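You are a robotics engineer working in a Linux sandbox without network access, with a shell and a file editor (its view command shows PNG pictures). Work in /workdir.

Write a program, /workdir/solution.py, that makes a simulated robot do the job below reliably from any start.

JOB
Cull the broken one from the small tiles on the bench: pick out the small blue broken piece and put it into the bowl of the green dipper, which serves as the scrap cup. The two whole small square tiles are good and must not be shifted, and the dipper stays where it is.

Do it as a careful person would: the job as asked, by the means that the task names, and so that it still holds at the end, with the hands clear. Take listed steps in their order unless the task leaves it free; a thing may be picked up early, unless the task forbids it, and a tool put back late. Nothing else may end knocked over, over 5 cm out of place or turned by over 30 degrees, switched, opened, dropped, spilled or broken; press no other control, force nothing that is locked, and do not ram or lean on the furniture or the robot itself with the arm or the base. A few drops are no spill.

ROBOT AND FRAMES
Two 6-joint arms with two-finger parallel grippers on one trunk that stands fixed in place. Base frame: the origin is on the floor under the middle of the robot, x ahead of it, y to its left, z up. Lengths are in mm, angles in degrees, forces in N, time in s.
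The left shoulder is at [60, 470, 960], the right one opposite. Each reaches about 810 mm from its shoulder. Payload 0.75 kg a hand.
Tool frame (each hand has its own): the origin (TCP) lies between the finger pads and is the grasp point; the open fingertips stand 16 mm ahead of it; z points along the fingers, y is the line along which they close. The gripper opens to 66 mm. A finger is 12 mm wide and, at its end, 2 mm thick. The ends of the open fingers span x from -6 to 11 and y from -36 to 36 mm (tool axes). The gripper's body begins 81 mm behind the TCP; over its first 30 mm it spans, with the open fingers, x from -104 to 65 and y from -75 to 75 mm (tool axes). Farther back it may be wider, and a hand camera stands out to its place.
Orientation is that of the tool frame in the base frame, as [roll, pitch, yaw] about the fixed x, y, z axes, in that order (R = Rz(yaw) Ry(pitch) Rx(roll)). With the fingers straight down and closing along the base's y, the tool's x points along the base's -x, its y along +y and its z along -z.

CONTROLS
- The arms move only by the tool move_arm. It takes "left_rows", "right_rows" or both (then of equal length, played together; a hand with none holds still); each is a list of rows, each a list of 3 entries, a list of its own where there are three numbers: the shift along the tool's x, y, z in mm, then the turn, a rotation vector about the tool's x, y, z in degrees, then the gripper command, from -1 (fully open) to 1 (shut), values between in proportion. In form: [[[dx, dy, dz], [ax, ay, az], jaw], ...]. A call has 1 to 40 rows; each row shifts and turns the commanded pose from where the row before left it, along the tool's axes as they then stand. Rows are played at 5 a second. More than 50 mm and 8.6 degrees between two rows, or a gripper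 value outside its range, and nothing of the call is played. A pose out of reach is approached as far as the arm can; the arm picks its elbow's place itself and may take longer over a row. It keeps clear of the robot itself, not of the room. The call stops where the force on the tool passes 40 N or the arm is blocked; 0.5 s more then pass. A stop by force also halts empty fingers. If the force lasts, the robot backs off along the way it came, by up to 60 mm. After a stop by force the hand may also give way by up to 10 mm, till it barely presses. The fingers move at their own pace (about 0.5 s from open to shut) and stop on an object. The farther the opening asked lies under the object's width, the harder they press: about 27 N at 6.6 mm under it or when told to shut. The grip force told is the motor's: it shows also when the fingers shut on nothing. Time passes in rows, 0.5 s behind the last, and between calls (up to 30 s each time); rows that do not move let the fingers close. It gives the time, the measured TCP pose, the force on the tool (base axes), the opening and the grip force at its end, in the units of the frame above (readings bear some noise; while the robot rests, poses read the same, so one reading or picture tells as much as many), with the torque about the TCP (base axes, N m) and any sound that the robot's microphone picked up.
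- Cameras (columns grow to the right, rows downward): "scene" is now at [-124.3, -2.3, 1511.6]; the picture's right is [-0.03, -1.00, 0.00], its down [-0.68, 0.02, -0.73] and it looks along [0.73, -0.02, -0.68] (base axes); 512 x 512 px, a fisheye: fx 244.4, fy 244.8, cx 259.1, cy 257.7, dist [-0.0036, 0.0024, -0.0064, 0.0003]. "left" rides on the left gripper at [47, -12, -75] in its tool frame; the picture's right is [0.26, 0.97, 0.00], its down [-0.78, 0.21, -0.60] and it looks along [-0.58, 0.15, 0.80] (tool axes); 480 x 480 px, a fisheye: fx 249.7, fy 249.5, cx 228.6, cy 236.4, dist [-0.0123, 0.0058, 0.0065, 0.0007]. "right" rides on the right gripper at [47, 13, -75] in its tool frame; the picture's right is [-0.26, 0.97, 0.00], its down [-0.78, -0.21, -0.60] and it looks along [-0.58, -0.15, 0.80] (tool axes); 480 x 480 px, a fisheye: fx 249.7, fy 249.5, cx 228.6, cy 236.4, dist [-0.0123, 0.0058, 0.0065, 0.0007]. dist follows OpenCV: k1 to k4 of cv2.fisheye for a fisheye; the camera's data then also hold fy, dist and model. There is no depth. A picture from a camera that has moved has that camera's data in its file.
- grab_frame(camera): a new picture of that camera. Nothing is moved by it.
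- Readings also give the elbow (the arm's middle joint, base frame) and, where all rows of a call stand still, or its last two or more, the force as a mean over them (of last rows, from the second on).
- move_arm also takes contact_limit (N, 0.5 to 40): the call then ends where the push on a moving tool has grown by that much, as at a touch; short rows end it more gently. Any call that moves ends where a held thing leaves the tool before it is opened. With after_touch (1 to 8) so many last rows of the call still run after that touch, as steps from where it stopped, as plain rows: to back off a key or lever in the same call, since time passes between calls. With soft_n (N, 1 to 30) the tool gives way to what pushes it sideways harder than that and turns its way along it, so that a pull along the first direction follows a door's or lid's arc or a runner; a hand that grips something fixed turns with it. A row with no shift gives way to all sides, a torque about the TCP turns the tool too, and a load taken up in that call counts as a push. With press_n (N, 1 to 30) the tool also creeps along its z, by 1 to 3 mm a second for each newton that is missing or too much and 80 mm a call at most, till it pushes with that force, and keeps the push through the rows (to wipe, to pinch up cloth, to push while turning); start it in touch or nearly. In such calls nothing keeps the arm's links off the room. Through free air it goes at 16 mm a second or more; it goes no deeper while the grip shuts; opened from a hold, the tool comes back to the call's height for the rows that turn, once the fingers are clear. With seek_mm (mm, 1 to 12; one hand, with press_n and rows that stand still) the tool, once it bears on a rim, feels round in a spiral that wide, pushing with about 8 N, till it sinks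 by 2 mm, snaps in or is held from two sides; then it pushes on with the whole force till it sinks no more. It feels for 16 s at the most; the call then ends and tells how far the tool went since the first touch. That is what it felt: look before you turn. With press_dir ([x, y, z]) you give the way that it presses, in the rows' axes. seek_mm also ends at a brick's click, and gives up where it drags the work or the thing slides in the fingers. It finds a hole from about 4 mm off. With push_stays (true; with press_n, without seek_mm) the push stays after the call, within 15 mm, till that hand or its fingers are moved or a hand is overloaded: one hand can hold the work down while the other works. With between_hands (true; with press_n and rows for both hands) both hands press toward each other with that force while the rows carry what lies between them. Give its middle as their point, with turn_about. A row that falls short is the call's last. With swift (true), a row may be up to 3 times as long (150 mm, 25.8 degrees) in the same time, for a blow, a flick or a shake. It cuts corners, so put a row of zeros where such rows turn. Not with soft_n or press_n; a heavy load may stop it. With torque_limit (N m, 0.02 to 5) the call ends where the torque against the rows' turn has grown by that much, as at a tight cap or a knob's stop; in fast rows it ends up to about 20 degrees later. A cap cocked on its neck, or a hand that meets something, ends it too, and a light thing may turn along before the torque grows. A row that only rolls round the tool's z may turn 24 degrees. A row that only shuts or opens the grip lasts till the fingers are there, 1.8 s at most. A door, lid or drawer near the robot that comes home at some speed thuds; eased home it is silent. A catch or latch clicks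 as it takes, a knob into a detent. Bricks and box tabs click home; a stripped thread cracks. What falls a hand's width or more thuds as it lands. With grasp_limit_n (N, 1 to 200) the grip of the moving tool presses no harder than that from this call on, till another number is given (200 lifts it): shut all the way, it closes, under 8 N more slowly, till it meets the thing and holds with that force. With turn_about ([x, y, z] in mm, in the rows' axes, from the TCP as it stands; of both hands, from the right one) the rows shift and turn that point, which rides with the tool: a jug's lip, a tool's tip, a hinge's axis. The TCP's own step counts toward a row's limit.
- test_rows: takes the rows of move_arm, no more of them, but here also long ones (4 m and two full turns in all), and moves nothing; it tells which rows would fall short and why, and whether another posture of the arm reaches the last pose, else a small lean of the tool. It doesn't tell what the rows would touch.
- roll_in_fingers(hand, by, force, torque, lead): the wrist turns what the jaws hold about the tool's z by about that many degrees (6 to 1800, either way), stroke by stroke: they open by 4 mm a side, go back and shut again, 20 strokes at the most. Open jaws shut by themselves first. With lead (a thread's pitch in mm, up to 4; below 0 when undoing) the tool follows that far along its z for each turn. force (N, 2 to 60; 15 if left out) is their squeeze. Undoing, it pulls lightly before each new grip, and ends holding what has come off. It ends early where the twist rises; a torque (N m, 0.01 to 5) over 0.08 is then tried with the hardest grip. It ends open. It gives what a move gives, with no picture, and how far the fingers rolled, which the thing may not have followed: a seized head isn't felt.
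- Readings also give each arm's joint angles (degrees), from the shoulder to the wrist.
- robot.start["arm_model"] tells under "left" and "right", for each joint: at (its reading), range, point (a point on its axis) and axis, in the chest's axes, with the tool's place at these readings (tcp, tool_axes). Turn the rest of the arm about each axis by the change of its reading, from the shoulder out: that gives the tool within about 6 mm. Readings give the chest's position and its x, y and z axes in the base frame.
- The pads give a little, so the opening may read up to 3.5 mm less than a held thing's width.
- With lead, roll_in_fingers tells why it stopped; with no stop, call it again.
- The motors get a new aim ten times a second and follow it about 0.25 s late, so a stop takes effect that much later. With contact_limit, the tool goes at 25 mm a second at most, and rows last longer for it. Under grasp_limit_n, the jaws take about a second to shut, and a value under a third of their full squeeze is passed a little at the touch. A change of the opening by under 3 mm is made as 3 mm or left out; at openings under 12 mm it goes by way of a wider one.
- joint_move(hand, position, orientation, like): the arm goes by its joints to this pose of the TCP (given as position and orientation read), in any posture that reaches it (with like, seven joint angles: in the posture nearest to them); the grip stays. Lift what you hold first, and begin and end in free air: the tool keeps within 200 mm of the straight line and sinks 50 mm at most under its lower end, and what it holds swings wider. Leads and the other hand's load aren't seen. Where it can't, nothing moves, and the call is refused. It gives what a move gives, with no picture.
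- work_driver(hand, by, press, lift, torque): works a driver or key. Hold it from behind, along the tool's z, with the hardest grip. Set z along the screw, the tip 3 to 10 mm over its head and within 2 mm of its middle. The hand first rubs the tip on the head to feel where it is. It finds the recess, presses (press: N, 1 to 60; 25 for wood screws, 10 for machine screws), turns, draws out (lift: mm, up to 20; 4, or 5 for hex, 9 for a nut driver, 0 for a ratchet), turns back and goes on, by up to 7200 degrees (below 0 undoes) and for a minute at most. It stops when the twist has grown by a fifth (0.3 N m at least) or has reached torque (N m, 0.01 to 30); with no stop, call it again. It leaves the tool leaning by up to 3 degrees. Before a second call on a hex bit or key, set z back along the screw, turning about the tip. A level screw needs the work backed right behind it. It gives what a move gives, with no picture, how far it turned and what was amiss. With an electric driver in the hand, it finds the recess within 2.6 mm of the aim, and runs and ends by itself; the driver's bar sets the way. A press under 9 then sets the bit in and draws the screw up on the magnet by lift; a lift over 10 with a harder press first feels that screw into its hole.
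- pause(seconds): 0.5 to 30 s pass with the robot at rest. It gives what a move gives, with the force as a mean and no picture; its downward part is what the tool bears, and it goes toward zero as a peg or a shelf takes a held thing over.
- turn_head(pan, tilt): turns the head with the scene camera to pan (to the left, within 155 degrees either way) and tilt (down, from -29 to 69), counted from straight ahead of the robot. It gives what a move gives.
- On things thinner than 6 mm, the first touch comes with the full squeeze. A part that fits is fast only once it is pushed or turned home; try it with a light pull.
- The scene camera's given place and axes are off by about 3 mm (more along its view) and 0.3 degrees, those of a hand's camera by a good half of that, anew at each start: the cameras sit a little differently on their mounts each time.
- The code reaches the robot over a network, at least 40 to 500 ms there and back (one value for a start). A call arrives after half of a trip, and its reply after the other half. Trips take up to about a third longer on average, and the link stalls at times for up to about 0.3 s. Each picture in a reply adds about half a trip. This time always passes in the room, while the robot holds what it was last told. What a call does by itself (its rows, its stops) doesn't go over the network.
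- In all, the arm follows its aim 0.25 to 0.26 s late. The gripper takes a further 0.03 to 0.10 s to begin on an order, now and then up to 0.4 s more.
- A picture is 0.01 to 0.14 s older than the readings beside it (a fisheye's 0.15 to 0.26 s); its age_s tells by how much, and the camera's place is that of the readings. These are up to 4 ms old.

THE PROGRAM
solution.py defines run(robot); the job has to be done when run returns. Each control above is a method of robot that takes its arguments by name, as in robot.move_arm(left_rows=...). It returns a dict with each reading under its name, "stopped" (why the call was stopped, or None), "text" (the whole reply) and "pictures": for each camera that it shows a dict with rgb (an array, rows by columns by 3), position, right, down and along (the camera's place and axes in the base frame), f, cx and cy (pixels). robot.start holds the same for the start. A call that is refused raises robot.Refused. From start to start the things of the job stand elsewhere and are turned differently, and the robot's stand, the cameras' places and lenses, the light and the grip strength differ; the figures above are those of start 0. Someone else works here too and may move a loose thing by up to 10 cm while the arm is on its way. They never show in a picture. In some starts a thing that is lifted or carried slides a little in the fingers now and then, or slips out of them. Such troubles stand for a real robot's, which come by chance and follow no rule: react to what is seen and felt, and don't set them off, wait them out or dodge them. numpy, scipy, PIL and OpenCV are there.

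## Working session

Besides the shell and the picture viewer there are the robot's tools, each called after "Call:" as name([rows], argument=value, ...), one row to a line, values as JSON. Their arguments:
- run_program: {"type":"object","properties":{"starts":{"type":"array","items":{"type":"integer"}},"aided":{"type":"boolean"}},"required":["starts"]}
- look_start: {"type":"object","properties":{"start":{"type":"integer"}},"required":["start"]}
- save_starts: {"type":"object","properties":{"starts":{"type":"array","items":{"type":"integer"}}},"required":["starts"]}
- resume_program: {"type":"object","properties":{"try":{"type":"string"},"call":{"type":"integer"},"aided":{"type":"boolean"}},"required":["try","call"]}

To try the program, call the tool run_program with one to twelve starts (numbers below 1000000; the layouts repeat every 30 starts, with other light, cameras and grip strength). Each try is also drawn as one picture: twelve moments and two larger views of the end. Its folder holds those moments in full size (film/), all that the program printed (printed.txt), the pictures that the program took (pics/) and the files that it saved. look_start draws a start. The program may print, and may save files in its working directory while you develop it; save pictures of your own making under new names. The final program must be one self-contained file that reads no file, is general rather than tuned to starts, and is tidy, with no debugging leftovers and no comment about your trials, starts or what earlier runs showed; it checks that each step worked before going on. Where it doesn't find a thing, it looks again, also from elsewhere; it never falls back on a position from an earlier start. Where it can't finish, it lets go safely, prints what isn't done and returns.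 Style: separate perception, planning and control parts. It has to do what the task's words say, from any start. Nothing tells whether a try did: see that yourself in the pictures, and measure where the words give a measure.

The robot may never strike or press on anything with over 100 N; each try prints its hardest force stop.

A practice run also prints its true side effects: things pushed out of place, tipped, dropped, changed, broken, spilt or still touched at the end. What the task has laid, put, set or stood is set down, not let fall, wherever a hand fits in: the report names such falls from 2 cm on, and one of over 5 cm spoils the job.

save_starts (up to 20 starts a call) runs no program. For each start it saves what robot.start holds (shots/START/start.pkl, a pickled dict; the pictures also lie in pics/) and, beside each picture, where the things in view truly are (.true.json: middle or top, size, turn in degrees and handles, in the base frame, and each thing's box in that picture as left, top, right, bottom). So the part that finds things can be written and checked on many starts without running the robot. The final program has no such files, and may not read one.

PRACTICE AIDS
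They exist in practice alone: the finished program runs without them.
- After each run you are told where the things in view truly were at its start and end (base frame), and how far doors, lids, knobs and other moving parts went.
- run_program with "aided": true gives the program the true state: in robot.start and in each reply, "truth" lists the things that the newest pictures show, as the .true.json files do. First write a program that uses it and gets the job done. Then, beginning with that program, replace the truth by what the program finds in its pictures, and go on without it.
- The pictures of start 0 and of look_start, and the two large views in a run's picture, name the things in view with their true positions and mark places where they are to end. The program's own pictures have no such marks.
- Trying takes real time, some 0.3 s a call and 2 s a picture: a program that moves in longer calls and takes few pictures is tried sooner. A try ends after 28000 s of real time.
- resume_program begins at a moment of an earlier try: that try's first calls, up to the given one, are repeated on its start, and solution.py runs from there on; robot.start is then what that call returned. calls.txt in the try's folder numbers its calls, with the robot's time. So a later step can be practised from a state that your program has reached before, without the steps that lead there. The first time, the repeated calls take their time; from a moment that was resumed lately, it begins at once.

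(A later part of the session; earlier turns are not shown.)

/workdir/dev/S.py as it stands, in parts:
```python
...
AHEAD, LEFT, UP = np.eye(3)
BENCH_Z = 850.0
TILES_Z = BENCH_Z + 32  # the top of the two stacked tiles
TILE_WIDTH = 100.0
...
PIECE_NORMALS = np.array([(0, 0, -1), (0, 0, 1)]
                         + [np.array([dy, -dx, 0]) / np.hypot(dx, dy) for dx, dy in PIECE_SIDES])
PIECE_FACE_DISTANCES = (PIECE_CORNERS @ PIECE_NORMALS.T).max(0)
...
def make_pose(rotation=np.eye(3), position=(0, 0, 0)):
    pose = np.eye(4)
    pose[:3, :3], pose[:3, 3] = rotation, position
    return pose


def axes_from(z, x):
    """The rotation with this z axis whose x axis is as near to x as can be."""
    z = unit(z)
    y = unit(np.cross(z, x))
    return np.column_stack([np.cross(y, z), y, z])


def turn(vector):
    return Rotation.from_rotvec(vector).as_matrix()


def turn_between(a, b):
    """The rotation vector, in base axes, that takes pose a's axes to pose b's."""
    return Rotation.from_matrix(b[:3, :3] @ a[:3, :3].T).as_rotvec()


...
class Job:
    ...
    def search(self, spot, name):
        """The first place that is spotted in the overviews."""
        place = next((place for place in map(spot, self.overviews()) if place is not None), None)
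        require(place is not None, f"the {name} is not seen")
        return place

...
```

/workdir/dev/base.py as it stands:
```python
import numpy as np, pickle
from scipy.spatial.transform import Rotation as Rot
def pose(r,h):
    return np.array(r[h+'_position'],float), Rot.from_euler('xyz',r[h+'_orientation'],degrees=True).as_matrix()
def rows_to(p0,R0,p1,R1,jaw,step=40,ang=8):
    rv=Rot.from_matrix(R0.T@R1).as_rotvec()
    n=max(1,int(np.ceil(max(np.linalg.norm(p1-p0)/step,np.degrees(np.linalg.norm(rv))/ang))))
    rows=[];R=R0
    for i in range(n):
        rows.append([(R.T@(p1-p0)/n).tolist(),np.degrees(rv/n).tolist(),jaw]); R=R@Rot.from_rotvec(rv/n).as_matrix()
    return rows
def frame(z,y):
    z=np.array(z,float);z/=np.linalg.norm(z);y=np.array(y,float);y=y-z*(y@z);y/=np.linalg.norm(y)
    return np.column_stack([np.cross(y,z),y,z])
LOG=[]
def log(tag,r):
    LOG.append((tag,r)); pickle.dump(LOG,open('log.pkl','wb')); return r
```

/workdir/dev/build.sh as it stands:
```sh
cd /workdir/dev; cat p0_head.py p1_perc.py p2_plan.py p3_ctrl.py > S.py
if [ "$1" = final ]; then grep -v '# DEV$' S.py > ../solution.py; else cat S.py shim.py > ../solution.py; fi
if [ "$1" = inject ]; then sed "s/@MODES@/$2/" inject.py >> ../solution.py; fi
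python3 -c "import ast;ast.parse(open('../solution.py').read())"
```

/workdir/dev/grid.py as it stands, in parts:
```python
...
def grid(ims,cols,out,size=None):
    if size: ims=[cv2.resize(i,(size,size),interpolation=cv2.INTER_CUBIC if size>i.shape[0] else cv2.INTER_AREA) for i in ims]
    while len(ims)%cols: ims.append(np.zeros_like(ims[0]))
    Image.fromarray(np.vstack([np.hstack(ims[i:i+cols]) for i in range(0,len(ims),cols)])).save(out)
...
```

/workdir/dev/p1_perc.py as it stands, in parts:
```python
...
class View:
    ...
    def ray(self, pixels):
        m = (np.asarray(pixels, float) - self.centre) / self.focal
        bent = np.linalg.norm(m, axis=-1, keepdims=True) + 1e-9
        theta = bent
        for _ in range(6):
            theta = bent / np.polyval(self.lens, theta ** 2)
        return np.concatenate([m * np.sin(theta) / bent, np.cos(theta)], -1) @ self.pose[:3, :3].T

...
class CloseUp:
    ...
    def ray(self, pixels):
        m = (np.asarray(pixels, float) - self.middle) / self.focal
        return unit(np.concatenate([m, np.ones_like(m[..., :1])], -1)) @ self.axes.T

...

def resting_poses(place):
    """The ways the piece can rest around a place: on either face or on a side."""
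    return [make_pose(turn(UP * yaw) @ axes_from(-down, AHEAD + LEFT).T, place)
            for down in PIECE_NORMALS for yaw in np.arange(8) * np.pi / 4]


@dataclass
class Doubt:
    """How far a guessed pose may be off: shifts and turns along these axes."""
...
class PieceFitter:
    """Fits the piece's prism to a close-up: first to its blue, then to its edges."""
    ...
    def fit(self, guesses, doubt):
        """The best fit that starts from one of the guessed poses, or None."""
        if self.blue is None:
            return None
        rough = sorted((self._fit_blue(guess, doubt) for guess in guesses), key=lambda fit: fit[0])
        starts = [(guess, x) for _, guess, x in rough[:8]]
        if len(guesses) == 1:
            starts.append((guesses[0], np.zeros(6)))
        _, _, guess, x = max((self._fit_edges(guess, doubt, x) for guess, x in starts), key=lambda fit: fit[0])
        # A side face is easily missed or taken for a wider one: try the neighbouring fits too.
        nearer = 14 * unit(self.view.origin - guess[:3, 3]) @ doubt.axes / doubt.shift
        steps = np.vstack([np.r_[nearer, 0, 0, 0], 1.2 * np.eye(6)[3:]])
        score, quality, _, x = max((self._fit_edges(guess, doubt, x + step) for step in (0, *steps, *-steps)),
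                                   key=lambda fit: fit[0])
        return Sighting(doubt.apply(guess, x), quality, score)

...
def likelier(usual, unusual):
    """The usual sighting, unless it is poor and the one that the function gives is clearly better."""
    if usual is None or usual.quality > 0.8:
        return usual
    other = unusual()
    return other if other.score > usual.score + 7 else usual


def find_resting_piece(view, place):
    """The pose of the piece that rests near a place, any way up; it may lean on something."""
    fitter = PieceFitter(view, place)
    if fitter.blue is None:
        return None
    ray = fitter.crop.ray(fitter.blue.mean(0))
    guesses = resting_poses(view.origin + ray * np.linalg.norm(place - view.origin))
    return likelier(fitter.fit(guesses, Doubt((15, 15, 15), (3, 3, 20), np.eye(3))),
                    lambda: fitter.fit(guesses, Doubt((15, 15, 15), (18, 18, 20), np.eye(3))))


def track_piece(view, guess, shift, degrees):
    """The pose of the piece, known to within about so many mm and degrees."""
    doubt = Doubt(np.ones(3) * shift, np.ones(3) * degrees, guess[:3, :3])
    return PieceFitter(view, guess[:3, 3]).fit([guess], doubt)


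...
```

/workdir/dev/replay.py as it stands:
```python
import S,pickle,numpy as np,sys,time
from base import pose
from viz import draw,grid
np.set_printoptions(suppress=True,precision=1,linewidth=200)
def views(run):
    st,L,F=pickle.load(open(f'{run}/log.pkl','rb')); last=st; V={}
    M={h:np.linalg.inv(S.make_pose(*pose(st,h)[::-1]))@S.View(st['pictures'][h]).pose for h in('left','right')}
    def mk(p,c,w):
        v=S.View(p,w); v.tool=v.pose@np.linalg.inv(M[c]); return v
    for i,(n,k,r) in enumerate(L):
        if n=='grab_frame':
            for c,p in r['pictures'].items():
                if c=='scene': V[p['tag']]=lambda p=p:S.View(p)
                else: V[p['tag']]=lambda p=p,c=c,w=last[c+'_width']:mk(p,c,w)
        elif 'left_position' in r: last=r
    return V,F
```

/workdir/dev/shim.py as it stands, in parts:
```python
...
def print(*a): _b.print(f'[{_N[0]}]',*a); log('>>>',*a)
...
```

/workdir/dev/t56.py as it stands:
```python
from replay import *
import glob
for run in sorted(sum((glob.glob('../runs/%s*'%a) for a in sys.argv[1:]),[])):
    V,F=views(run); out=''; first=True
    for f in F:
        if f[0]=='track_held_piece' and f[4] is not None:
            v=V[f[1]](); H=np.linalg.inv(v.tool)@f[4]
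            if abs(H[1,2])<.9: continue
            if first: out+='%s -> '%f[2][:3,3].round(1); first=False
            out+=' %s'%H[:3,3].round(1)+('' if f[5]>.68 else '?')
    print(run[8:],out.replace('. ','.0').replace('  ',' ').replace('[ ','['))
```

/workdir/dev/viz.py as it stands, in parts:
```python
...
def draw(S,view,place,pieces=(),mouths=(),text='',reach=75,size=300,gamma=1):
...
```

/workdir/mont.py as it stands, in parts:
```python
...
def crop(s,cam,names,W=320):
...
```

View /workdir/v.png

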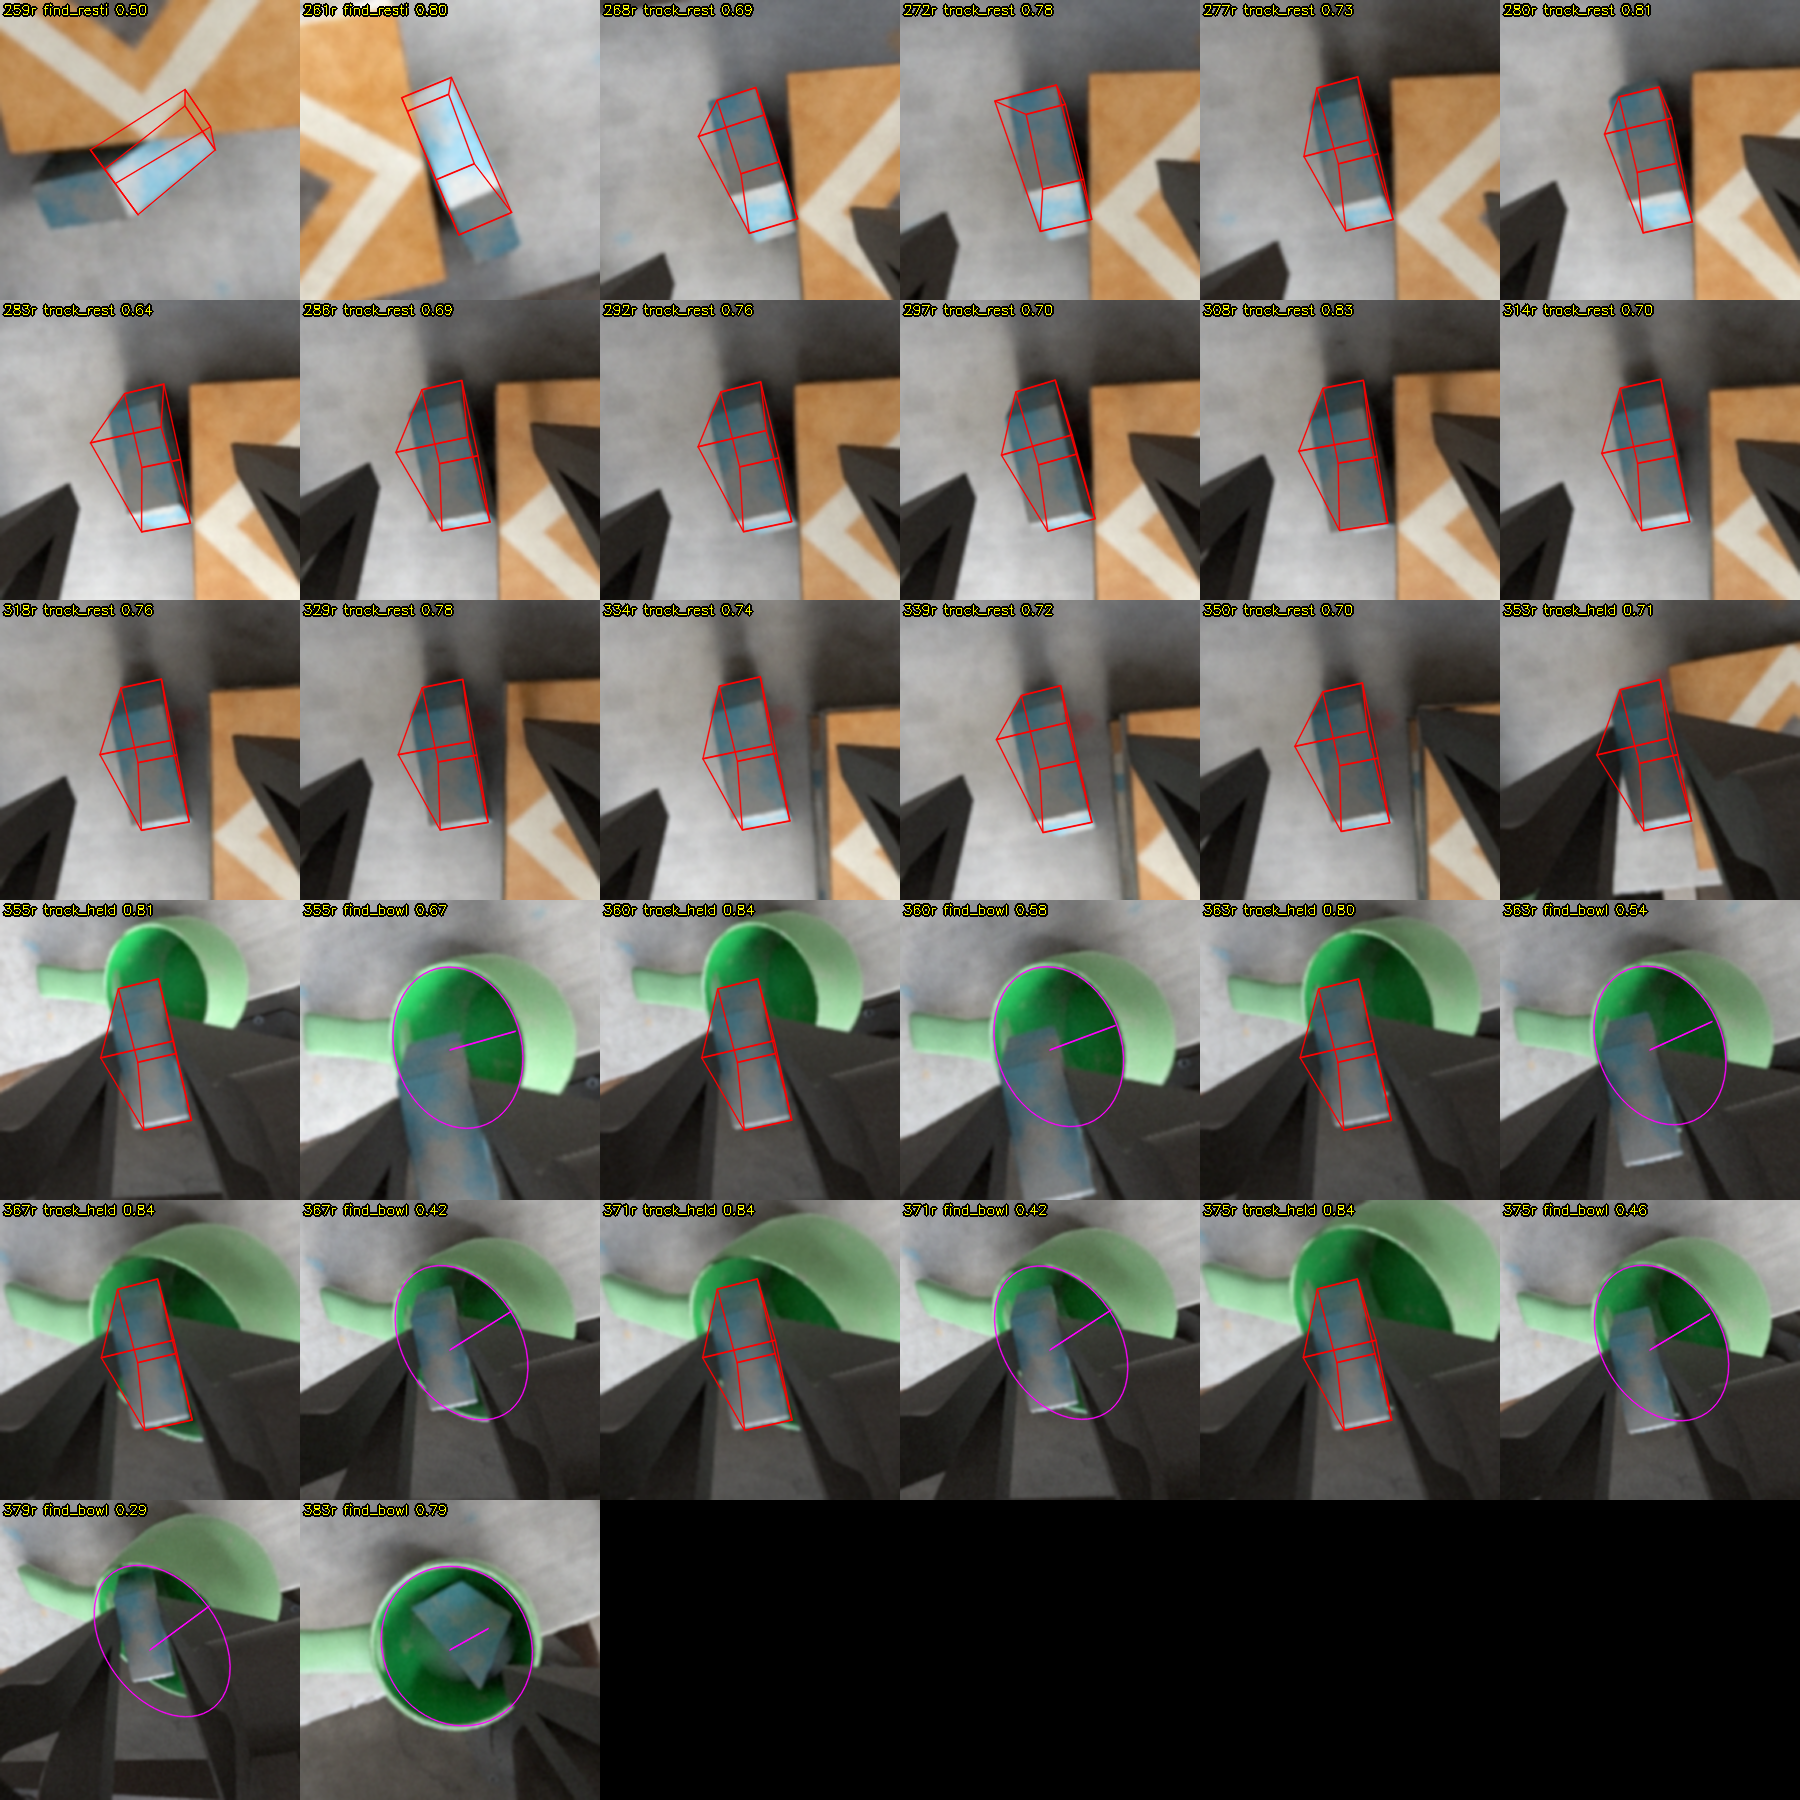

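```bash
cd /workdir/runs; for d in 019* 014* 013*; do grep find_resting $d/dev.txt | sed "s/^/$d/" | cut -c1-120; done | awk '{print $4}' | sort | uniq -c | tr '\n' ' '; echo; for d in 015*; do echo $d; cat $d/printed.txt | cut -c1-120; grep find_resting $d/dev.txt | cut -c1-110; done
```

```text
      1 q=0.78       1 q=0.79       1 q=0.80       3 q=0.81       1 q=0.82       4 q=0.84       2 q=0.85       2 q=0.86       3 q=0.87       2 q=0.88       1 q=0.89       5 q=0.90       1 q=0.91       6 q=0.92       1 q=0.94       3 q=0.95       1 q=0.97       1 q=1.00 
015_start180
[62] INJECT D
[64] Setback: the piece slipped out of the left hand.
[158] The broken piece lies in the dipper's bowl.
   [15r] find_resting_piece q=0.92 (array([ 495.8, -137.1,  891. ]), array([ -6.2, -13.1,  -0. ])) 
   [77l] find_resting_piece q=0.90 (array([515.7, 100.4, 852.8]), array([ 19.7,   6.4, -38.2])) 
015_start182
[35] INJECT A
[37] Setback: the right arm was stopped: stopped in row 2 (right hand): the force on the tool passed its limit at 40 N (
[120] The broken piece lies in the dipper's bowl.
   [15r] find_resting_piece q=0.95 (array([ 550.5, -137.3,  885.9]), array([ -9.5, -13.3,  -5.1])) 
   [50r] find_resting_piece q=0.86 (array([ 539.7, -137.2,  886.1]), array([ -8.3, -13.2,  -4.9])) 
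015_start184
[61] INJECT C
[64] Setback: the piece slipped out of the left hand.
[84] Setback: the piece is no longer where it was.
[104] Setback: the piece is no longer where it was.
[127] Setback: the piece is no longer where it was.
[152] Setback: the piece is no longer where it was.
[177] Setback: the piece is no longer where it was.
[195] Setback: the piece could not be made out from near by.
[216] Setback: the piece is no longer where it was.
[239] Setback: the piece is no longer where it was.
[264] Setback: the piece is no longer where it was.
[285] Setback: the piece is no longer where it was.
[303] Setback: the piece could not be made out from near by.
[304] Not done: the broken piece is not in the dipper's bowl.
   [15r] find_resting_piece q=0.92 (array([ 451.6, -136.5,  885. ]), array([ -8.4, -12.5,  -6. ])) 
   [77r] find_resting_piece q=0.48 (array([453.3, -57.8, 884.7]), array([  7.3, -29.8,  -6.3])) 
   [79r] find_resting_piece q=0.69 (array([460.7, -46.6, 851.9]), array([  4.7,   3.4, -39.1])) 
   [98r] find_resting_piece q=0.66 (array([446.6, -60.4, 895.3]), array([  0.6, -32.4,   4.3])) 
   [100r] find_resting_piece q=0.76 (array([460.6, -46.8, 849.8]), array([  4.6,   3.2, -41.2])) 
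   [118r] find_resting_piece q=0.77 (array([446.9, -59.8, 892.8]), array([  0.9, -31.8,   1.8])) 
   [141r] find_resting_piece q=0.73 (array([446.4, -61. , 895.8]), array([  0.4, -33. ,   4.8])) 
   [166r] find_resting_piece q=0.56 (array([454.6, -56.9, 880.8]), array([  8.6, -28.9, -10.2])) 
   [168r] find_resting_piece q=0.51 (array([448.3, -47.2, 872.1]), array([ -7.7,   2.8, -18.9])) 
   [170r] find_resting_piece q=0.67 (array([456. , -46.1, 878.9]), array([  8. ,  -4.1, -12.1])) 
   [191r] find_resting_piece q=0.65 (array([446.7, -60.6, 894.1]), array([  0.7, -32.6,   3.1])) 
   [193r] find_resting_piece q=0.59 (array([451.7, -49.3, 867.3]), array([ -2.3,   0.7, -23.7])) 
   [195r] find_resting_piece q=0.58 (array([456.7, -46.5, 877. ]), array([  8.7,  -2.5, -14. ])) 
   [207r] find_resting_piece q=0.80 (array([446.8, -59.8, 893.7]), array([  0.8, -31.8,   2.7])) 
   [230r] find_resting_piece q=0.70 (array([446.5, -59.4, 894.3]), array([  0.5, -31.4,   3.3])) 
   [232r] find_resting_piece q=0.67 (array([450.3, -46.8, 867.2]), array([ -3.7,   3.2, -23.8])) 
   [253r] find_resting_piece q=0.52 (array([454.6, -57. , 880.8]), array([  8.6, -29. , -10.2])) 
   [255r] find_resting_piece q=0.57 (array([449.8, -45.3, 873.3]), array([ -6.2,   4.7, -17.7])) 
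   [257r] find_resting_piece q=0.63 (array([456.4, -45.6, 877.6]), array([  8.4,  -3.6, -13.4])) 
   [278r] find_resting_piece q=0.66 (array([445.8, -59.6, 895.3]), array([ -0.2, -31.6,   4.3])) 
   [280r] find_resting_piece q=0.71 (array([460.9, -46.9, 852.4]), array([  6.9,   3.1, -38.6])) 
   [299r] find_resting_piece q=0.49 (array([446.5, -58.9, 893.9]), array([  0.5, -30.9,   2.9])) 
   [301r] find_resting_piece q=0.48 (array([446.1, -51.8, 889.3]), array([-9.9, -1.8, -1.7])) 
   [303r] find_resting_piece q=0.58 (array([458.5, -46. , 873.7]), array([  8.5,  -2. , -17.3])) 
015_start187
[72] INJECT C
[75] Setback: the piece slipped out of the left hand.
[156] The broken piece lies in the dipper's bowl.
   [15r] find_resting_piece q=0.92 (array([ 452.5, -179.3,  888.9]), array([-3.5, -3.3, -2.1])) 
   [88r] find_resting_piece q=0.94 (array([433.6, -82.7, 856.3]), array([ 23.6, -14.7, -34.7])) 
015_start189
[33] INJECT B
[35] Setback: the piece slipped out of the right hand.
[55] Setback: the piece is no longer where it was.
[76] Setback: the piece is no longer where it was.
[97] Setback: the piece is no longer where it was.
[118] Setback: the piece is no longer where it was.
[138] Setback: the piece is no longer where it was.
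[159] Setback: the piece is no longer where it was.
[178] Setback: the piece is no longer where it was.
[199] Setback: the piece is no longer where it was.
[220] Setback: the piece is no longer where it was.
[240] Setback: the piece is no longer where it was.
[261] Setback: the piece is no longer where it was.
[263] Not done: the broken piece is not in the dipper's bowl.
   [15r] find_resting_piece q=0.87 (array([ 501.4, -126.7,  890.8]), array([-0.6, -4.7, -0.2])) 
   [48r] find_resting_piece q=0.80 (array([538.3, -58.4, 883.3]), array([26.3, -8.4, -7.7])) 
   [69r] find_resting_piece q=0.76 (array([538.5, -58. , 882.8]), array([26.5, -8. , -8.2])) 
   [90r] find_resting_piece q=0.78 (array([538.4, -58.1, 882.9]), array([26.4, -8.1, -8.1])) 
   [111r] find_resting_piece q=0.74 (array([537.5, -58.8, 884.8]), array([25.5, -8.8, -6.2])) 
   [132r] find_resting_piece q=0.78 (array([539.7, -57.4, 881.4]), array([27.7, -7.4, -9.6])) 
   [152r] find_resting_piece q=0.76 (array([538.2, -57.9, 882.5]), array([26.2, -7.9, -8.5])) 
   [173r] find_resting_piece q=0.74 (array([538.2, -58.3, 883.5]), array([26.2, -8.3, -7.5])) 
   [192r] find_resting_piece q=0.76 (array([538.7, -58. , 882.5]), array([26.7, -8. , -8.5])) 
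   [213r] find_resting_piece q=0.83 (array([538.3, -58.5, 883.3]), array([26.3, -8.5, -7.7])) 
   [234r] find_resting_piece q=0.76 (array([538.6, -57.7, 882.1]), array([26.6, -7.7, -8.9])) 
   [254r] find_resting_piece q=0.74 (array([538.2, -58.2, 882.9]), array([26.2, -8.2, -8.1])) 
015_start191
[35] INJECT A
[41] Setback: the piece slipped out of the right hand.
[138] The broken piece lies in the dipper's bowl.
   [15r] find_resting_piece q=0.90 (array([ 449.9, -177.7,  891.8]), array([-6.1, -3.7,  0.8])) 
   [54r] find_resting_piece q=0.98 (array([ 438.9, -178.2,  892.8]), array([-5.1, -2.2,  1.8])) 
015_start193
[41] INJECT A
[45] Setback: the piece slipped out of the right hand.
[127] The broken piece lies in the dipper's bowl.
   [15r] find_resting_piece q=0.95 (array([ 499.4, -181. ,  887.8]), array([-8.6, -3. , -3.2])) 
   [58r] find_resting_piece q=0.90 (array([ 489.8, -179.9,  888.7]), array([-8.2, -3.9, -2.3])) 
015_start195
[58] INJECT C
[61] Setback: the piece slipped out of the left hand.
[96] Setback: the right arm was stopped: stopped in row 3 (right hand): the force on the tool passed its limit at 40 N (
[132] Setback: the right arm was stopped: stopped in row 3 (right hand): the force on the tool passed its limit at 40 N 
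[168] Setback: the right arm was stopped: stopped in row 3 (right hand): the force on the tool passed its limit at 40 N 
[203] Setback: the right arm was stopped: stopped in row 1 (right hand): the force on the tool passed its limit at 40 N 
[245] Setback: the right arm was stopped: stopped in row 3 (right hand): the force on the tool passed its limit at 40 N 
[386] The broken piece lies in the dipper's bowl.
   [15r] find_resting_piece q=0.92 (array([ 496.3, -180.7,  891.2]), array([-11.7,  -4.7,   0.2])) 
   [74r] find_resting_piece q=0.96 (array([ 540. , -108.8,  865.8]), array([ 28. ,  -4.8, -25.2])) 
   [110r] find_resting_piece q=0.79 (array([ 539.8, -108.6,  865.9]), array([ 27.8,  -4.6, -25.1])) 
   [146r] find_resting_piece q=0.81 (array([ 539.9, -108.8,  865.8]), array([ 27.9,  -4.8, -25.2])) 
   [182r] find_resting_piece q=0.65 (array([ 539.9, -108.9,  865.8]), array([ 27.9,  -4.9, -25.2])) 
   [184r] find_resting_piece q=0.87 (array([ 536.7, -106.1,  872. ]), array([ 22.7,  11.9, -19. ])) 
   [217r] find_resting_piece q=0.44 (array([ 521.7, -109.6,  883.7]), array([ 9.7, -7.6, -7.3])) 
   [219r] find_resting_piece q=0.91 (array([ 540.4, -104.8,  867.6]), array([ 26.4,  11.2, -23.4])) 
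   [259r] find_resting_piece q=0.50 (array([ 525.6, -110.7,  857.9]), array([ 13.6, -10.7, -33.1])) 
   [261r] find_resting_piece q=0.80 (array([ 528.1, -106.2,  860.8]), array([ 14.1,   7.8, -30.2])) 
015_start197
[33] INJECT A
[37] Setback: the piece slipped out of the right hand.
[113] The broken piece lies in the dipper's bowl.
   [15r] find_resting_piece q=0.91 (array([ 498.7, -140.6,  887. ]), array([ -7.3, -16.6,  -4. ])) 
   [50r] find_resting_piece q=0.94 (array([ 482.6, -144. ,  887.9]), array([ -5.4, -18. ,  -3.1])) 
015_start199
[34] INJECT B
[36] Setback: the piece slipped out of the right hand.
[123] The broken piece lies in the dipper's bowl.
   [15r] find_resting_piece q=0.78 (array([ 451.1, -123.9,  893.3]), array([-6.9, -1.9,  2.3])) 
   [49l] find_resting_piece q=0.86 (array([446.5,  18.9, 857.6]), array([ 18.5, -15.1, -33.4])) 
   [52r] find_resting_piece q=0.92 (array([449.6,  33.6, 860.6]), array([ 3.1, 14.7,  3.1])) 
015_start201
[34] INJECT B
[36] Setback: the piece slipped out of the right hand.
[109] The broken piece lies in the dipper's bowl.
   [15r] find_resting_piece q=0.89 (array([ 457.4, -182.3,  886.7]), array([-6.6, -6.3, -4.3])) 
   [49r] find_resting_piece q=0.89 (array([ 445.1, -144.7,  887.7]), array([-6.9, -8.7, -3.3])) 
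015_start206
[38] INJECT B
[40] Setback: the piece slipped out of the right hand.
[84] Setback: the piece had to be laid down, to be taken another way.
[164] The broken piece lies in the dipper's bowl.
   [15r] find_resting_piece q=0.84 (array([ 502. , -129.5,  887.2]), array([-6. , -5.5, -3.8])) 
   [53l] find_resting_piece q=0.94 (array([599.8,  82.5, 859.2]), array([ 17.8, -13.5, -31.8])) 
   [96r] find_resting_piece q=0.90 (array([508.1, -22.4, 853.1]), array([ 18.1,  -4.4, -37.9])) 
```

```bash
cd /workdir/dev; cp p1_perc.py p1_perc.bak19; cp p2_plan.py p2_plan.bak19; cp p3_ctrl.py p3_ctrl.bak19
python3 - <<'E'
import re
s=open('p1_perc.py').read()
old=s[s.index('def resting_poses(place):'):s.index('@dataclass\nclass Doubt')]
new='''def resting_poses(origin, ray, tiles):
    """The ways the piece can rest on a line of sight: on a face or a side, on the tiles or beside them."""
    poses = []
    for floor, (down, height) in itertools.product((TILES_Z, BENCH_Z), zip(PIECE_NORMALS, PIECE_FACE_DISTANCES)):
        place = origin + ray * (floor + height - origin[2]) / ray[2]
        beyond_tiles = np.abs(place - tiles)[:2].max() - TILE_WIDTH / 2
        if beyond_tiles < 15 if floor == TILES_Z else beyond_tiles > -15:
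            poses += [make_pose(turn(UP * yaw) @ axes_from(-down, AHEAD + LEFT).T, place)
                      for yaw in np.arange(8) * np.pi / 4]
    return poses


'''
s=s.replace(old,new)
old=s[s.index('def find_resting_piece'):s.index('def track_piece(')]
new='''def find_resting_piece(view, place, tiles):
    """The pose of the piece that rests near a place, any way up; it may lean on something."""
    fitter = PieceFitter(view, place)
    if fitter.blue is None:
        return None
    guesses = resting_poses(view.origin, fitter.crop.ray(fitter.blue.mean(0)), tiles)
    return likelier(fitter.fit(guesses, Doubt((15, 15, 4), (3, 3, 20), np.eye(3))),
                    lambda: fitter.fit(guesses, Doubt((15, 15, 5), (18, 18, 20), np.eye(3))))


'''
s=s.replace(old,new)
s=s.replace('''        if self.blue is None:
            return None
        rough =''','''        if self.blue is None or not guesses:
            return None
        rough =''')
open('p1_perc.py','w').write(s)
E
sh build.sh; cat viz.py; nproc; head -c 600 S.py >/dev/null; grep -n "^def log\|log=" S.py base.py replay.py t56.py
```

```text
import numpy as np,cv2,json
from PIL import Image
from grid import grid
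def loadpic(f):
    p=json.load(open(f+'.json')); p['rgb']=np.array(Image.open(f+'.png').convert('RGB')); return p
def draw(S,view,place,pieces=(),mouths=(),text='',reach=75,size=300,gamma=1):
    c=S.CloseUp(view,np.array(place,float),reach); im=(255*np.clip(c.rgb/255,0,1)**gamma).astype(np.uint8); k=size/im.shape[0]
    im=cv2.resize(im,(size,size),interpolation=cv2.INTER_CUBIC)
    P=lambda X:(((c.project(X)+.5)*k-.5)*16).astype(np.int32)
    for T,col in zip(pieces,[(255,0,0),(255,255,0)]):
        if T is None: continue
        q=P(S.transform(T,S.PIECE_CORNERS))
        cv2.polylines(im,[q[:4],q[4:]]+[q[[i,i+4]] for i in range(4)],True,col,1,cv2.LINE_AA,4)
    a=np.linspace(0,6.283,60)
    for T,col in zip(mouths,[(255,0,255),(255,255,0)]):
        if T is None: continue
        cv2.polylines(im,[P(S.transform(T,np.c_[np.cos(a),np.sin(a),0*a]*S.MOUTH_RADIUS)),P(S.transform(T,[[0,0,0],[0,0,-63]]))],True,col,1,cv2.LINE_AA,4)
    cv2.putText(im,text,(3,14),0,.45,(0,0,0),3);cv2.putText(im,text,(3,14),0,.45,(255,255,0),1)
    return im
2
base.py:16:def log(tag,r):
```

```bash
cd /workdir/dev; cat t56.py | head -8; cat grid.py; cat > t57.py <<'E'
# refit find_resting_piece on logged views: t57.py glob
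from replay import *
import glob,re
S.log=lambda *a:None
ims=[]
for run in sorted(sum([glob.glob('../runs/'+g) for g in sys.argv[2:]],[])):
    V,F=views(run)
    tiles=np.array([float(x) for x in re.search(r'spot_tiles \[(.*?)\]',open(run+'/dev.txt').read()).group(1).split()])
    k=0
    for name,tag,g0,a,T,q in F:
        if name!='find_resting_piece': continue
        k+=1
        if k==1 and sys.argv[1]=='later': continue
        if k>7: continue
        v=V[tag](); t=time.time(); r=S.find_resting_piece(v,g0,tiles)
        down=(S.PIECE_NORMALS@r.pose[2,:3]).argmin()
        print(run[8:],tag,'old',T[:3,3],'%.2f'%q,'new',r.pose[:3,3],'%.2f %.0f'%(r.quality,r.score),'face',down,'turn %.0f'%np.degrees(np.linalg.norm(S.turn_between(T,r.pose))),'%.1fs'%(time.time()-t),flush=True)
        ims.append(draw(S,v,r.pose[:3,3],[r.pose],text=f'{run[17:]} {tag} {r.quality:.2f}',reach=55,size=240))
grid(ims,7,'../v.png')
E
python3 t57.py later '015*'
```

```text
from replay import *
import glob
for run in sorted(sum((glob.glob('../runs/%s*'%a) for a in sys.argv[1:]),[])):
    V,F=views(run); out=''; first=True
    for f in F:
        if f[0]=='track_held_piece' and f[4] is not None:
            v=V[f[1]](); H=np.linalg.inv(v.tool)@f[4]
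            if abs(H[1,2])<.9: continue
import sys,numpy as np,cv2
from PIL import Image
def grid(ims,cols,out,size=None):
    if size: ims=[cv2.resize(i,(size,size),interpolation=cv2.INTER_CUBIC if size>i.shape[0] else cv2.INTER_AREA) for i in ims]
    while len(ims)%cols: ims.append(np.zeros_like(ims[0]))
    Image.fromarray(np.vstack([np.hstack(ims[i:i+cols]) for i in range(0,len(ims),cols)])).save(out)
if __name__=='__main__':
    out,cols,size=sys.argv[1],int(sys.argv[2]),int(sys.argv[3])
    ims=[]
    for f in sys.argv[4:]:
        i=np.array(Image.open(f).convert('RGB')); i=cv2.resize(i,(size,size),interpolation=cv2.INTER_CUBIC if size>i.shape[0] else cv2.INTER_AREA)
        cv2.putText(i,f.split('/')[-1][:-4],(3,14),0,.5,(255,255,0),1); ims.append(i)
    grid(ims,cols,out)
015_start180 77l old [515.7 100.4 852.8] 0.90 new [515.6 100.4 853. ] 0.90 27 face 0 turn 0 0.9s
015_start182 50r old [ 539.7 -137.2  886.1] 0.86 new [ 539.6 -137.8  887.2] 0.92 27 face 0 turn 1 1.0s
015_start184 77r old [453.3 -57.8 884.7] 0.48 new [455.9 -54.8 873.3] 0.39 3 face 5 turn 179 2.3s
015_start184 79r old [460.7 -46.6 851.9] 0.69 new [451.6 -50.6 867. ] 0.56 5 face 3 turn 180 2.4s
015_start184 98r old [446.6 -60.4 895.3] 0.66 new [462.7 -47.2 864. ] 0.41 8 face 1 turn 180 2.3s
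015_start184 100r old [460.6 -46.8 849.8] 0.76 new [456.1 -46.4 858.9] 0.65 7 face 2 turn 4 2.4s
015_start184 118r old [446.9 -59.8 892.8] 0.77 new [460.1 -45.8 849.7] 1.00 31 face 1 turn 100 2.1s
015_start184 141r old [446.4 -61.  895.8] 0.73 new [461.3 -48.5 849.9] 0.63 9 face 0 turn 130 2.3s
015_start187 88r old [433.6 -82.7 856.3] 0.94 new [433.7 -82.7 856.2] 0.92 23 face 1 turn 0 1.2s
015_start189 48r old [538.3 -58.4 883.3] 0.80 new [550.  -46.4 857.4] 0.80 20 face 1 turn 88 2.6s
015_start189 69r old [538.5 -58.  882.8] 0.76 new [550.3 -46.3 857.8] 0.80 19 face 1 turn 87 2.6s
015_start189 90r old [538.4 -58.1 882.9] 0.78 new [550.1 -46.6 857.4] 0.80 19 face 1 turn 87 2.4s
015_start189 111r old [537.5 -58.8 884.8] 0.74 new [550.1 -46.6 858. ] 0.80 18 face 1 turn 87 2.5s
015_start189 132r old [539.7 -57.4 881.4] 0.78 new [550.5 -46.3 857.5] 0.80 19 face 1 turn 86 2.4s
015_start189 152r old [538.2 -57.9 882.5] 0.76 new [550.  -46.1 857.5] 0.80 19 face 1 turn 88 2.4s
015_start191 54r old [ 438.9 -178.2  892.8] 0.98 new [ 438.9 -178.2  892.6] 0.97 35 face 0 turn 0 0.9s
015_start193 58r old [ 489.8 -179.9  888.7] 0.90 new [ 489.7 -179.9  889.2] 0.94 30 face 0 turn 2 1.1s
015_start195 74r old [ 540.  -108.8  865.8] 0.96 new [ 540.  -108.8  865.8] 0.94 29 face 2 turn 0 1.2s
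015_start195 110r old [ 539.8 -108.6  865.9] 0.79 new [ 539.8 -108.5  865.8] 0.79 23 face 2 turn 0 2.7s
015_start195 146r old [ 539.9 -108.8  865.8] 0.81 new [ 540.  -108.8  865.8] 0.73 18 face 2 turn 0 3.4s
015_start195 182r old [ 539.9 -108.9  865.8] 0.65 new [ 539.9 -108.8  865.7] 0.66 15 face 2 turn 0 3.0s
015_start195 184r old [ 536.7 -106.1  872. ] 0.87 new [ 540.2 -105.4  868. ] 0.91 18 face 2 turn 1 0.9s
015_start195 217r old [ 521.7 -109.6  883.7] 0.44 new [ 539.5 -108.9  866.2] 0.67 13 face 2 turn 174 2.8s
015_start197 50r old [ 482.6 -144.   887.9] 0.94 new [ 482.6 -144.1  888.1] 0.86 24 face 0 turn 0 1.4s
015_start199 49l old [446.5  18.9 857.6] 0.86 new [446.6  18.8 857.3] 0.88 30 face 0 turn 0 1.3s
015_start199 52r old [449.6  33.6 860.6] 0.92 new [449.6  33.7 860.6] 0.93 26 face 0 turn 0 1.2s
015_start201 49r old [ 445.1 -144.7  887.7] 0.89 new [ 445.2 -144.7  887.6] 0.90 26 face 0 turn 0 1.2s
015_start206 53l old [599.8  82.5 859.2] 0.94 new [600.   82.4 858.9] 0.92 29 face 0 turn 0 1.3s
015_start206 96r old [508.1 -22.4 853.1] 0.90 new [508.  -22.4 853.3] 0.92 26 face 0 turn 0 1.2s
```

View /workdir/v.png

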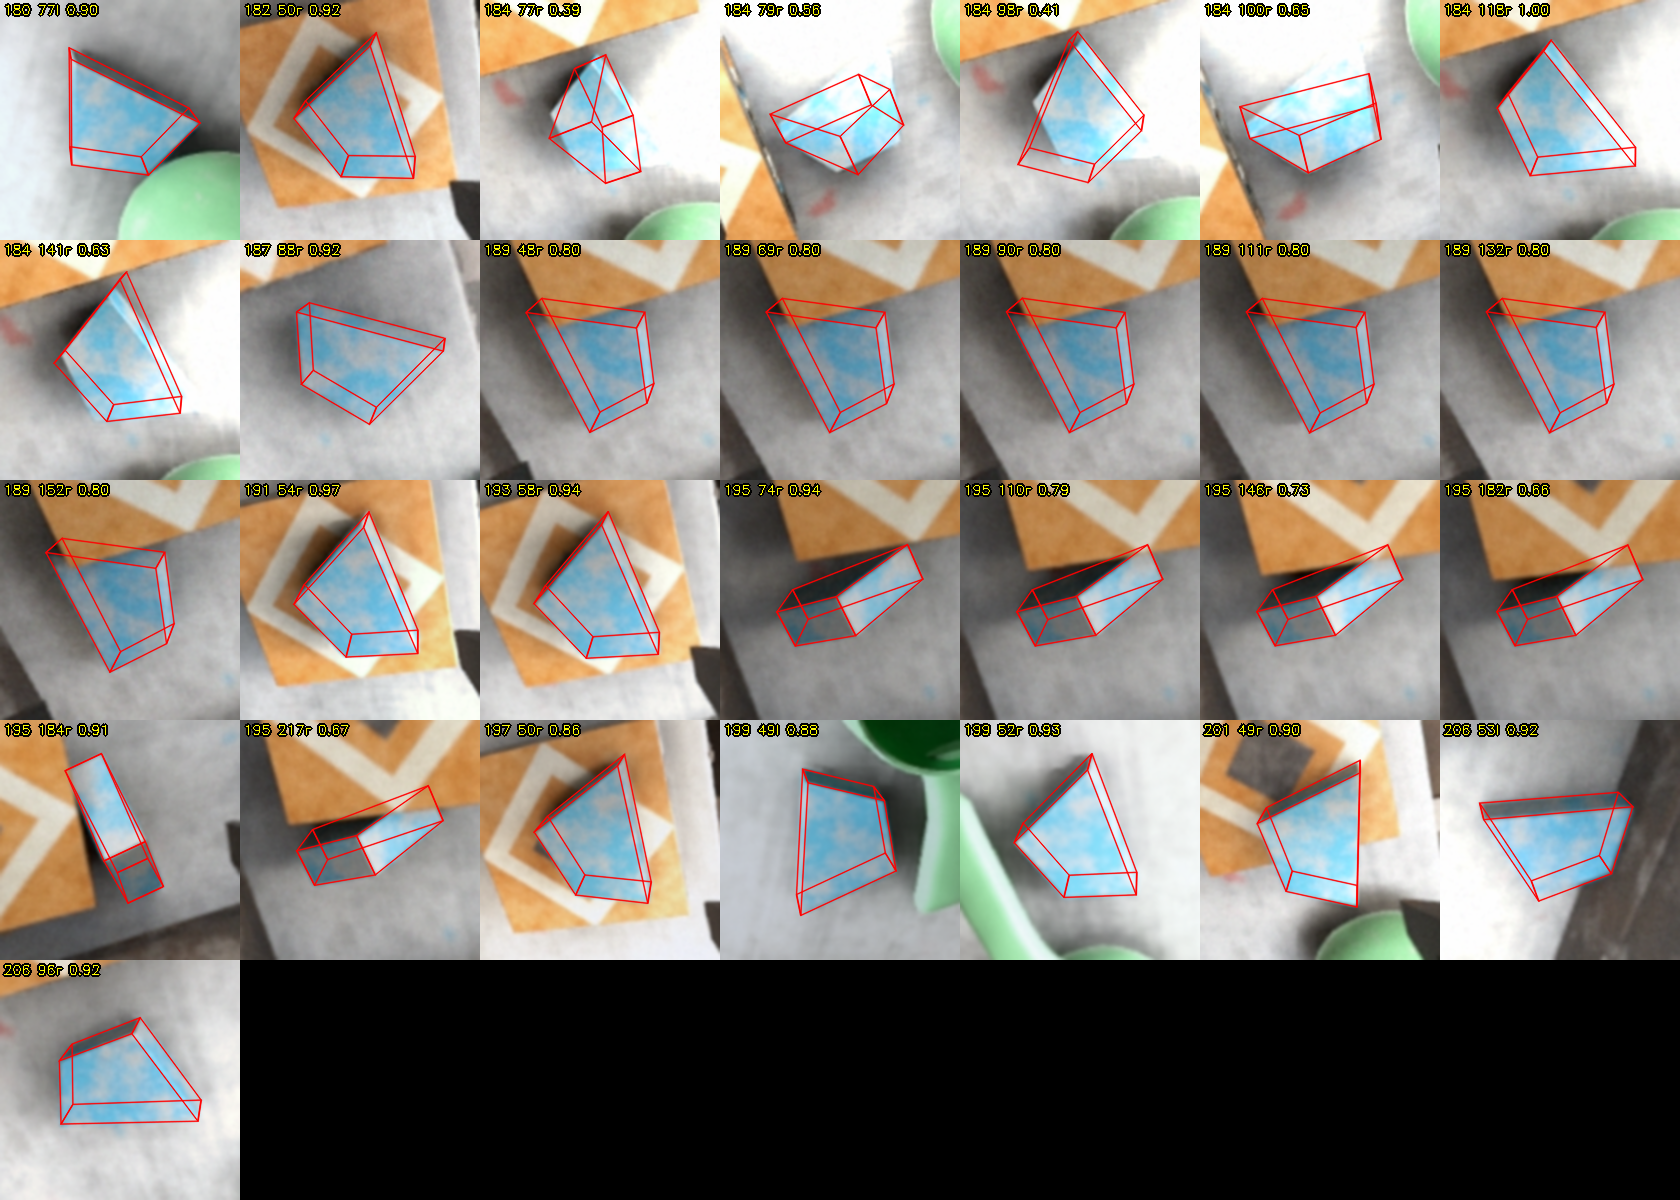

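```bash
cd /workdir/dev; sed -i 's/for _, guess, x in rough\[:8\]\]/for _, guess, x in rough[:NN]]/' p1_perc.py; for n in 24 100; do sh build.sh; echo "NN=$n" >> S.py; echo NN $n; python3 t57.py later '015*184' '015*195'; done; sed -i 's/rough\[:NN\]/rough[:8]/' p1_perc.py
```

```text
NN 24
015_start184 77r old [453.3 -57.8 884.7] 0.48 new [460.2 -45.4 850.8] 0.77 21 face 1 turn 89 3.8s
015_start184 79r old [460.7 -46.6 851.9] 0.69 new [458.2 -44.2 850.6] 0.84 18 face 1 turn 164 1.9s
015_start184 98r old [446.6 -60.4 895.3] 0.66 new [460.3 -45.2 850.8] 0.83 22 face 1 turn 100 1.8s
015_start184 100r old [460.6 -46.8 849.8] 0.76 new [457.8 -44.5 849. ] 0.84 17 face 1 turn 165 2.3s
015_start184 118r old [446.9 -59.8 892.8] 0.77 new [460.2 -45.8 849.5] 1.00 27 face 1 turn 102 3.0s
015_start184 141r old [446.4 -61.  895.8] 0.73 new [460.4 -45.3 850.2] 0.91 24 face 1 turn 101 2.7s
015_start195 74r old [ 540.  -108.8  865.8] 0.96 new [ 540.  -108.8  865.8] 0.94 29 face 2 turn 0 3.0s
015_start195 110r old [ 539.8 -108.6  865.9] 0.79 new [ 539.8 -108.5  865.8] 0.79 23 face 2 turn 0 5.6s
015_start195 146r old [ 539.9 -108.8  865.8] 0.81 new [ 540.  -108.8  865.8] 0.73 18 face 2 turn 0 4.6s
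015_start195 182r old [ 539.9 -108.9  865.8] 0.65 new [ 539.9 -108.8  865.7] 0.66 15 face 2 turn 0 4.6s
015_start195 184r old [ 536.7 -106.1  872. ] 0.87 new [ 540.2 -105.4  868. ] 0.91 18 face 2 turn 1 1.7s
015_start195 217r old [ 521.7 -109.6  883.7] 0.44 new [ 539.5 -108.9  866.2] 0.67 13 face 2 turn 174 4.7s
NN 100
015_start184 77r old [453.3 -57.8 884.7] 0.48 new [460.2 -45.4 850.8] 0.77 21 face 1 turn 89 6.6s
015_start184 79r old [460.7 -46.6 851.9] 0.69 new [458.2 -44.2 850.6] 0.84 18 face 1 turn 164 3.1s
015_start184 98r old [446.6 -60.4 895.3] 0.66 new [460.3 -45.2 850.8] 0.83 22 face 1 turn 100 3.0s
015_start184 100r old [460.6 -46.8 849.8] 0.76 new [457.8 -44.5 849. ] 0.84 17 face 1 turn 165 3.0s
015_start184 118r old [446.9 -59.8 892.8] 0.77 new [460.2 -45.8 849.5] 1.00 27 face 1 turn 102 3.0s
015_start184 141r old [446.4 -61.  895.8] 0.73 new [460.4 -45.3 850.2] 0.91 24 face 1 turn 101 2.9s
015_start195 74r old [ 540.  -108.8  865.8] 0.96 new [ 540.  -108.8  865.8] 0.94 29 face 2 turn 0 6.2s
015_start195 110r old [ 539.8 -108.6  865.9] 0.79 new [ 539.8 -108.5  865.8] 0.79 23 face 2 turn 0 12.1s
015_start195 146r old [ 539.9 -108.8  865.8] 0.81 new [ 540.  -108.8  865.8] 0.73 18 face 2 turn 0 12.4s
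015_start195 182r old [ 539.9 -108.9  865.8] 0.65 new [ 539.9 -108.8  865.7] 0.66 15 face 2 turn 0 14.1s
015_start195 184r old [ 536.7 -106.1  872. ] 0.87 new [ 540.2 -105.4  868. ] 0.91 18 face 2 turn 1 2.7s
015_start195 217r old [ 521.7 -109.6  883.7] 0.44 new [ 539.5 -108.9  866.2] 0.67 13 face 2 turn 174 10.8s
```

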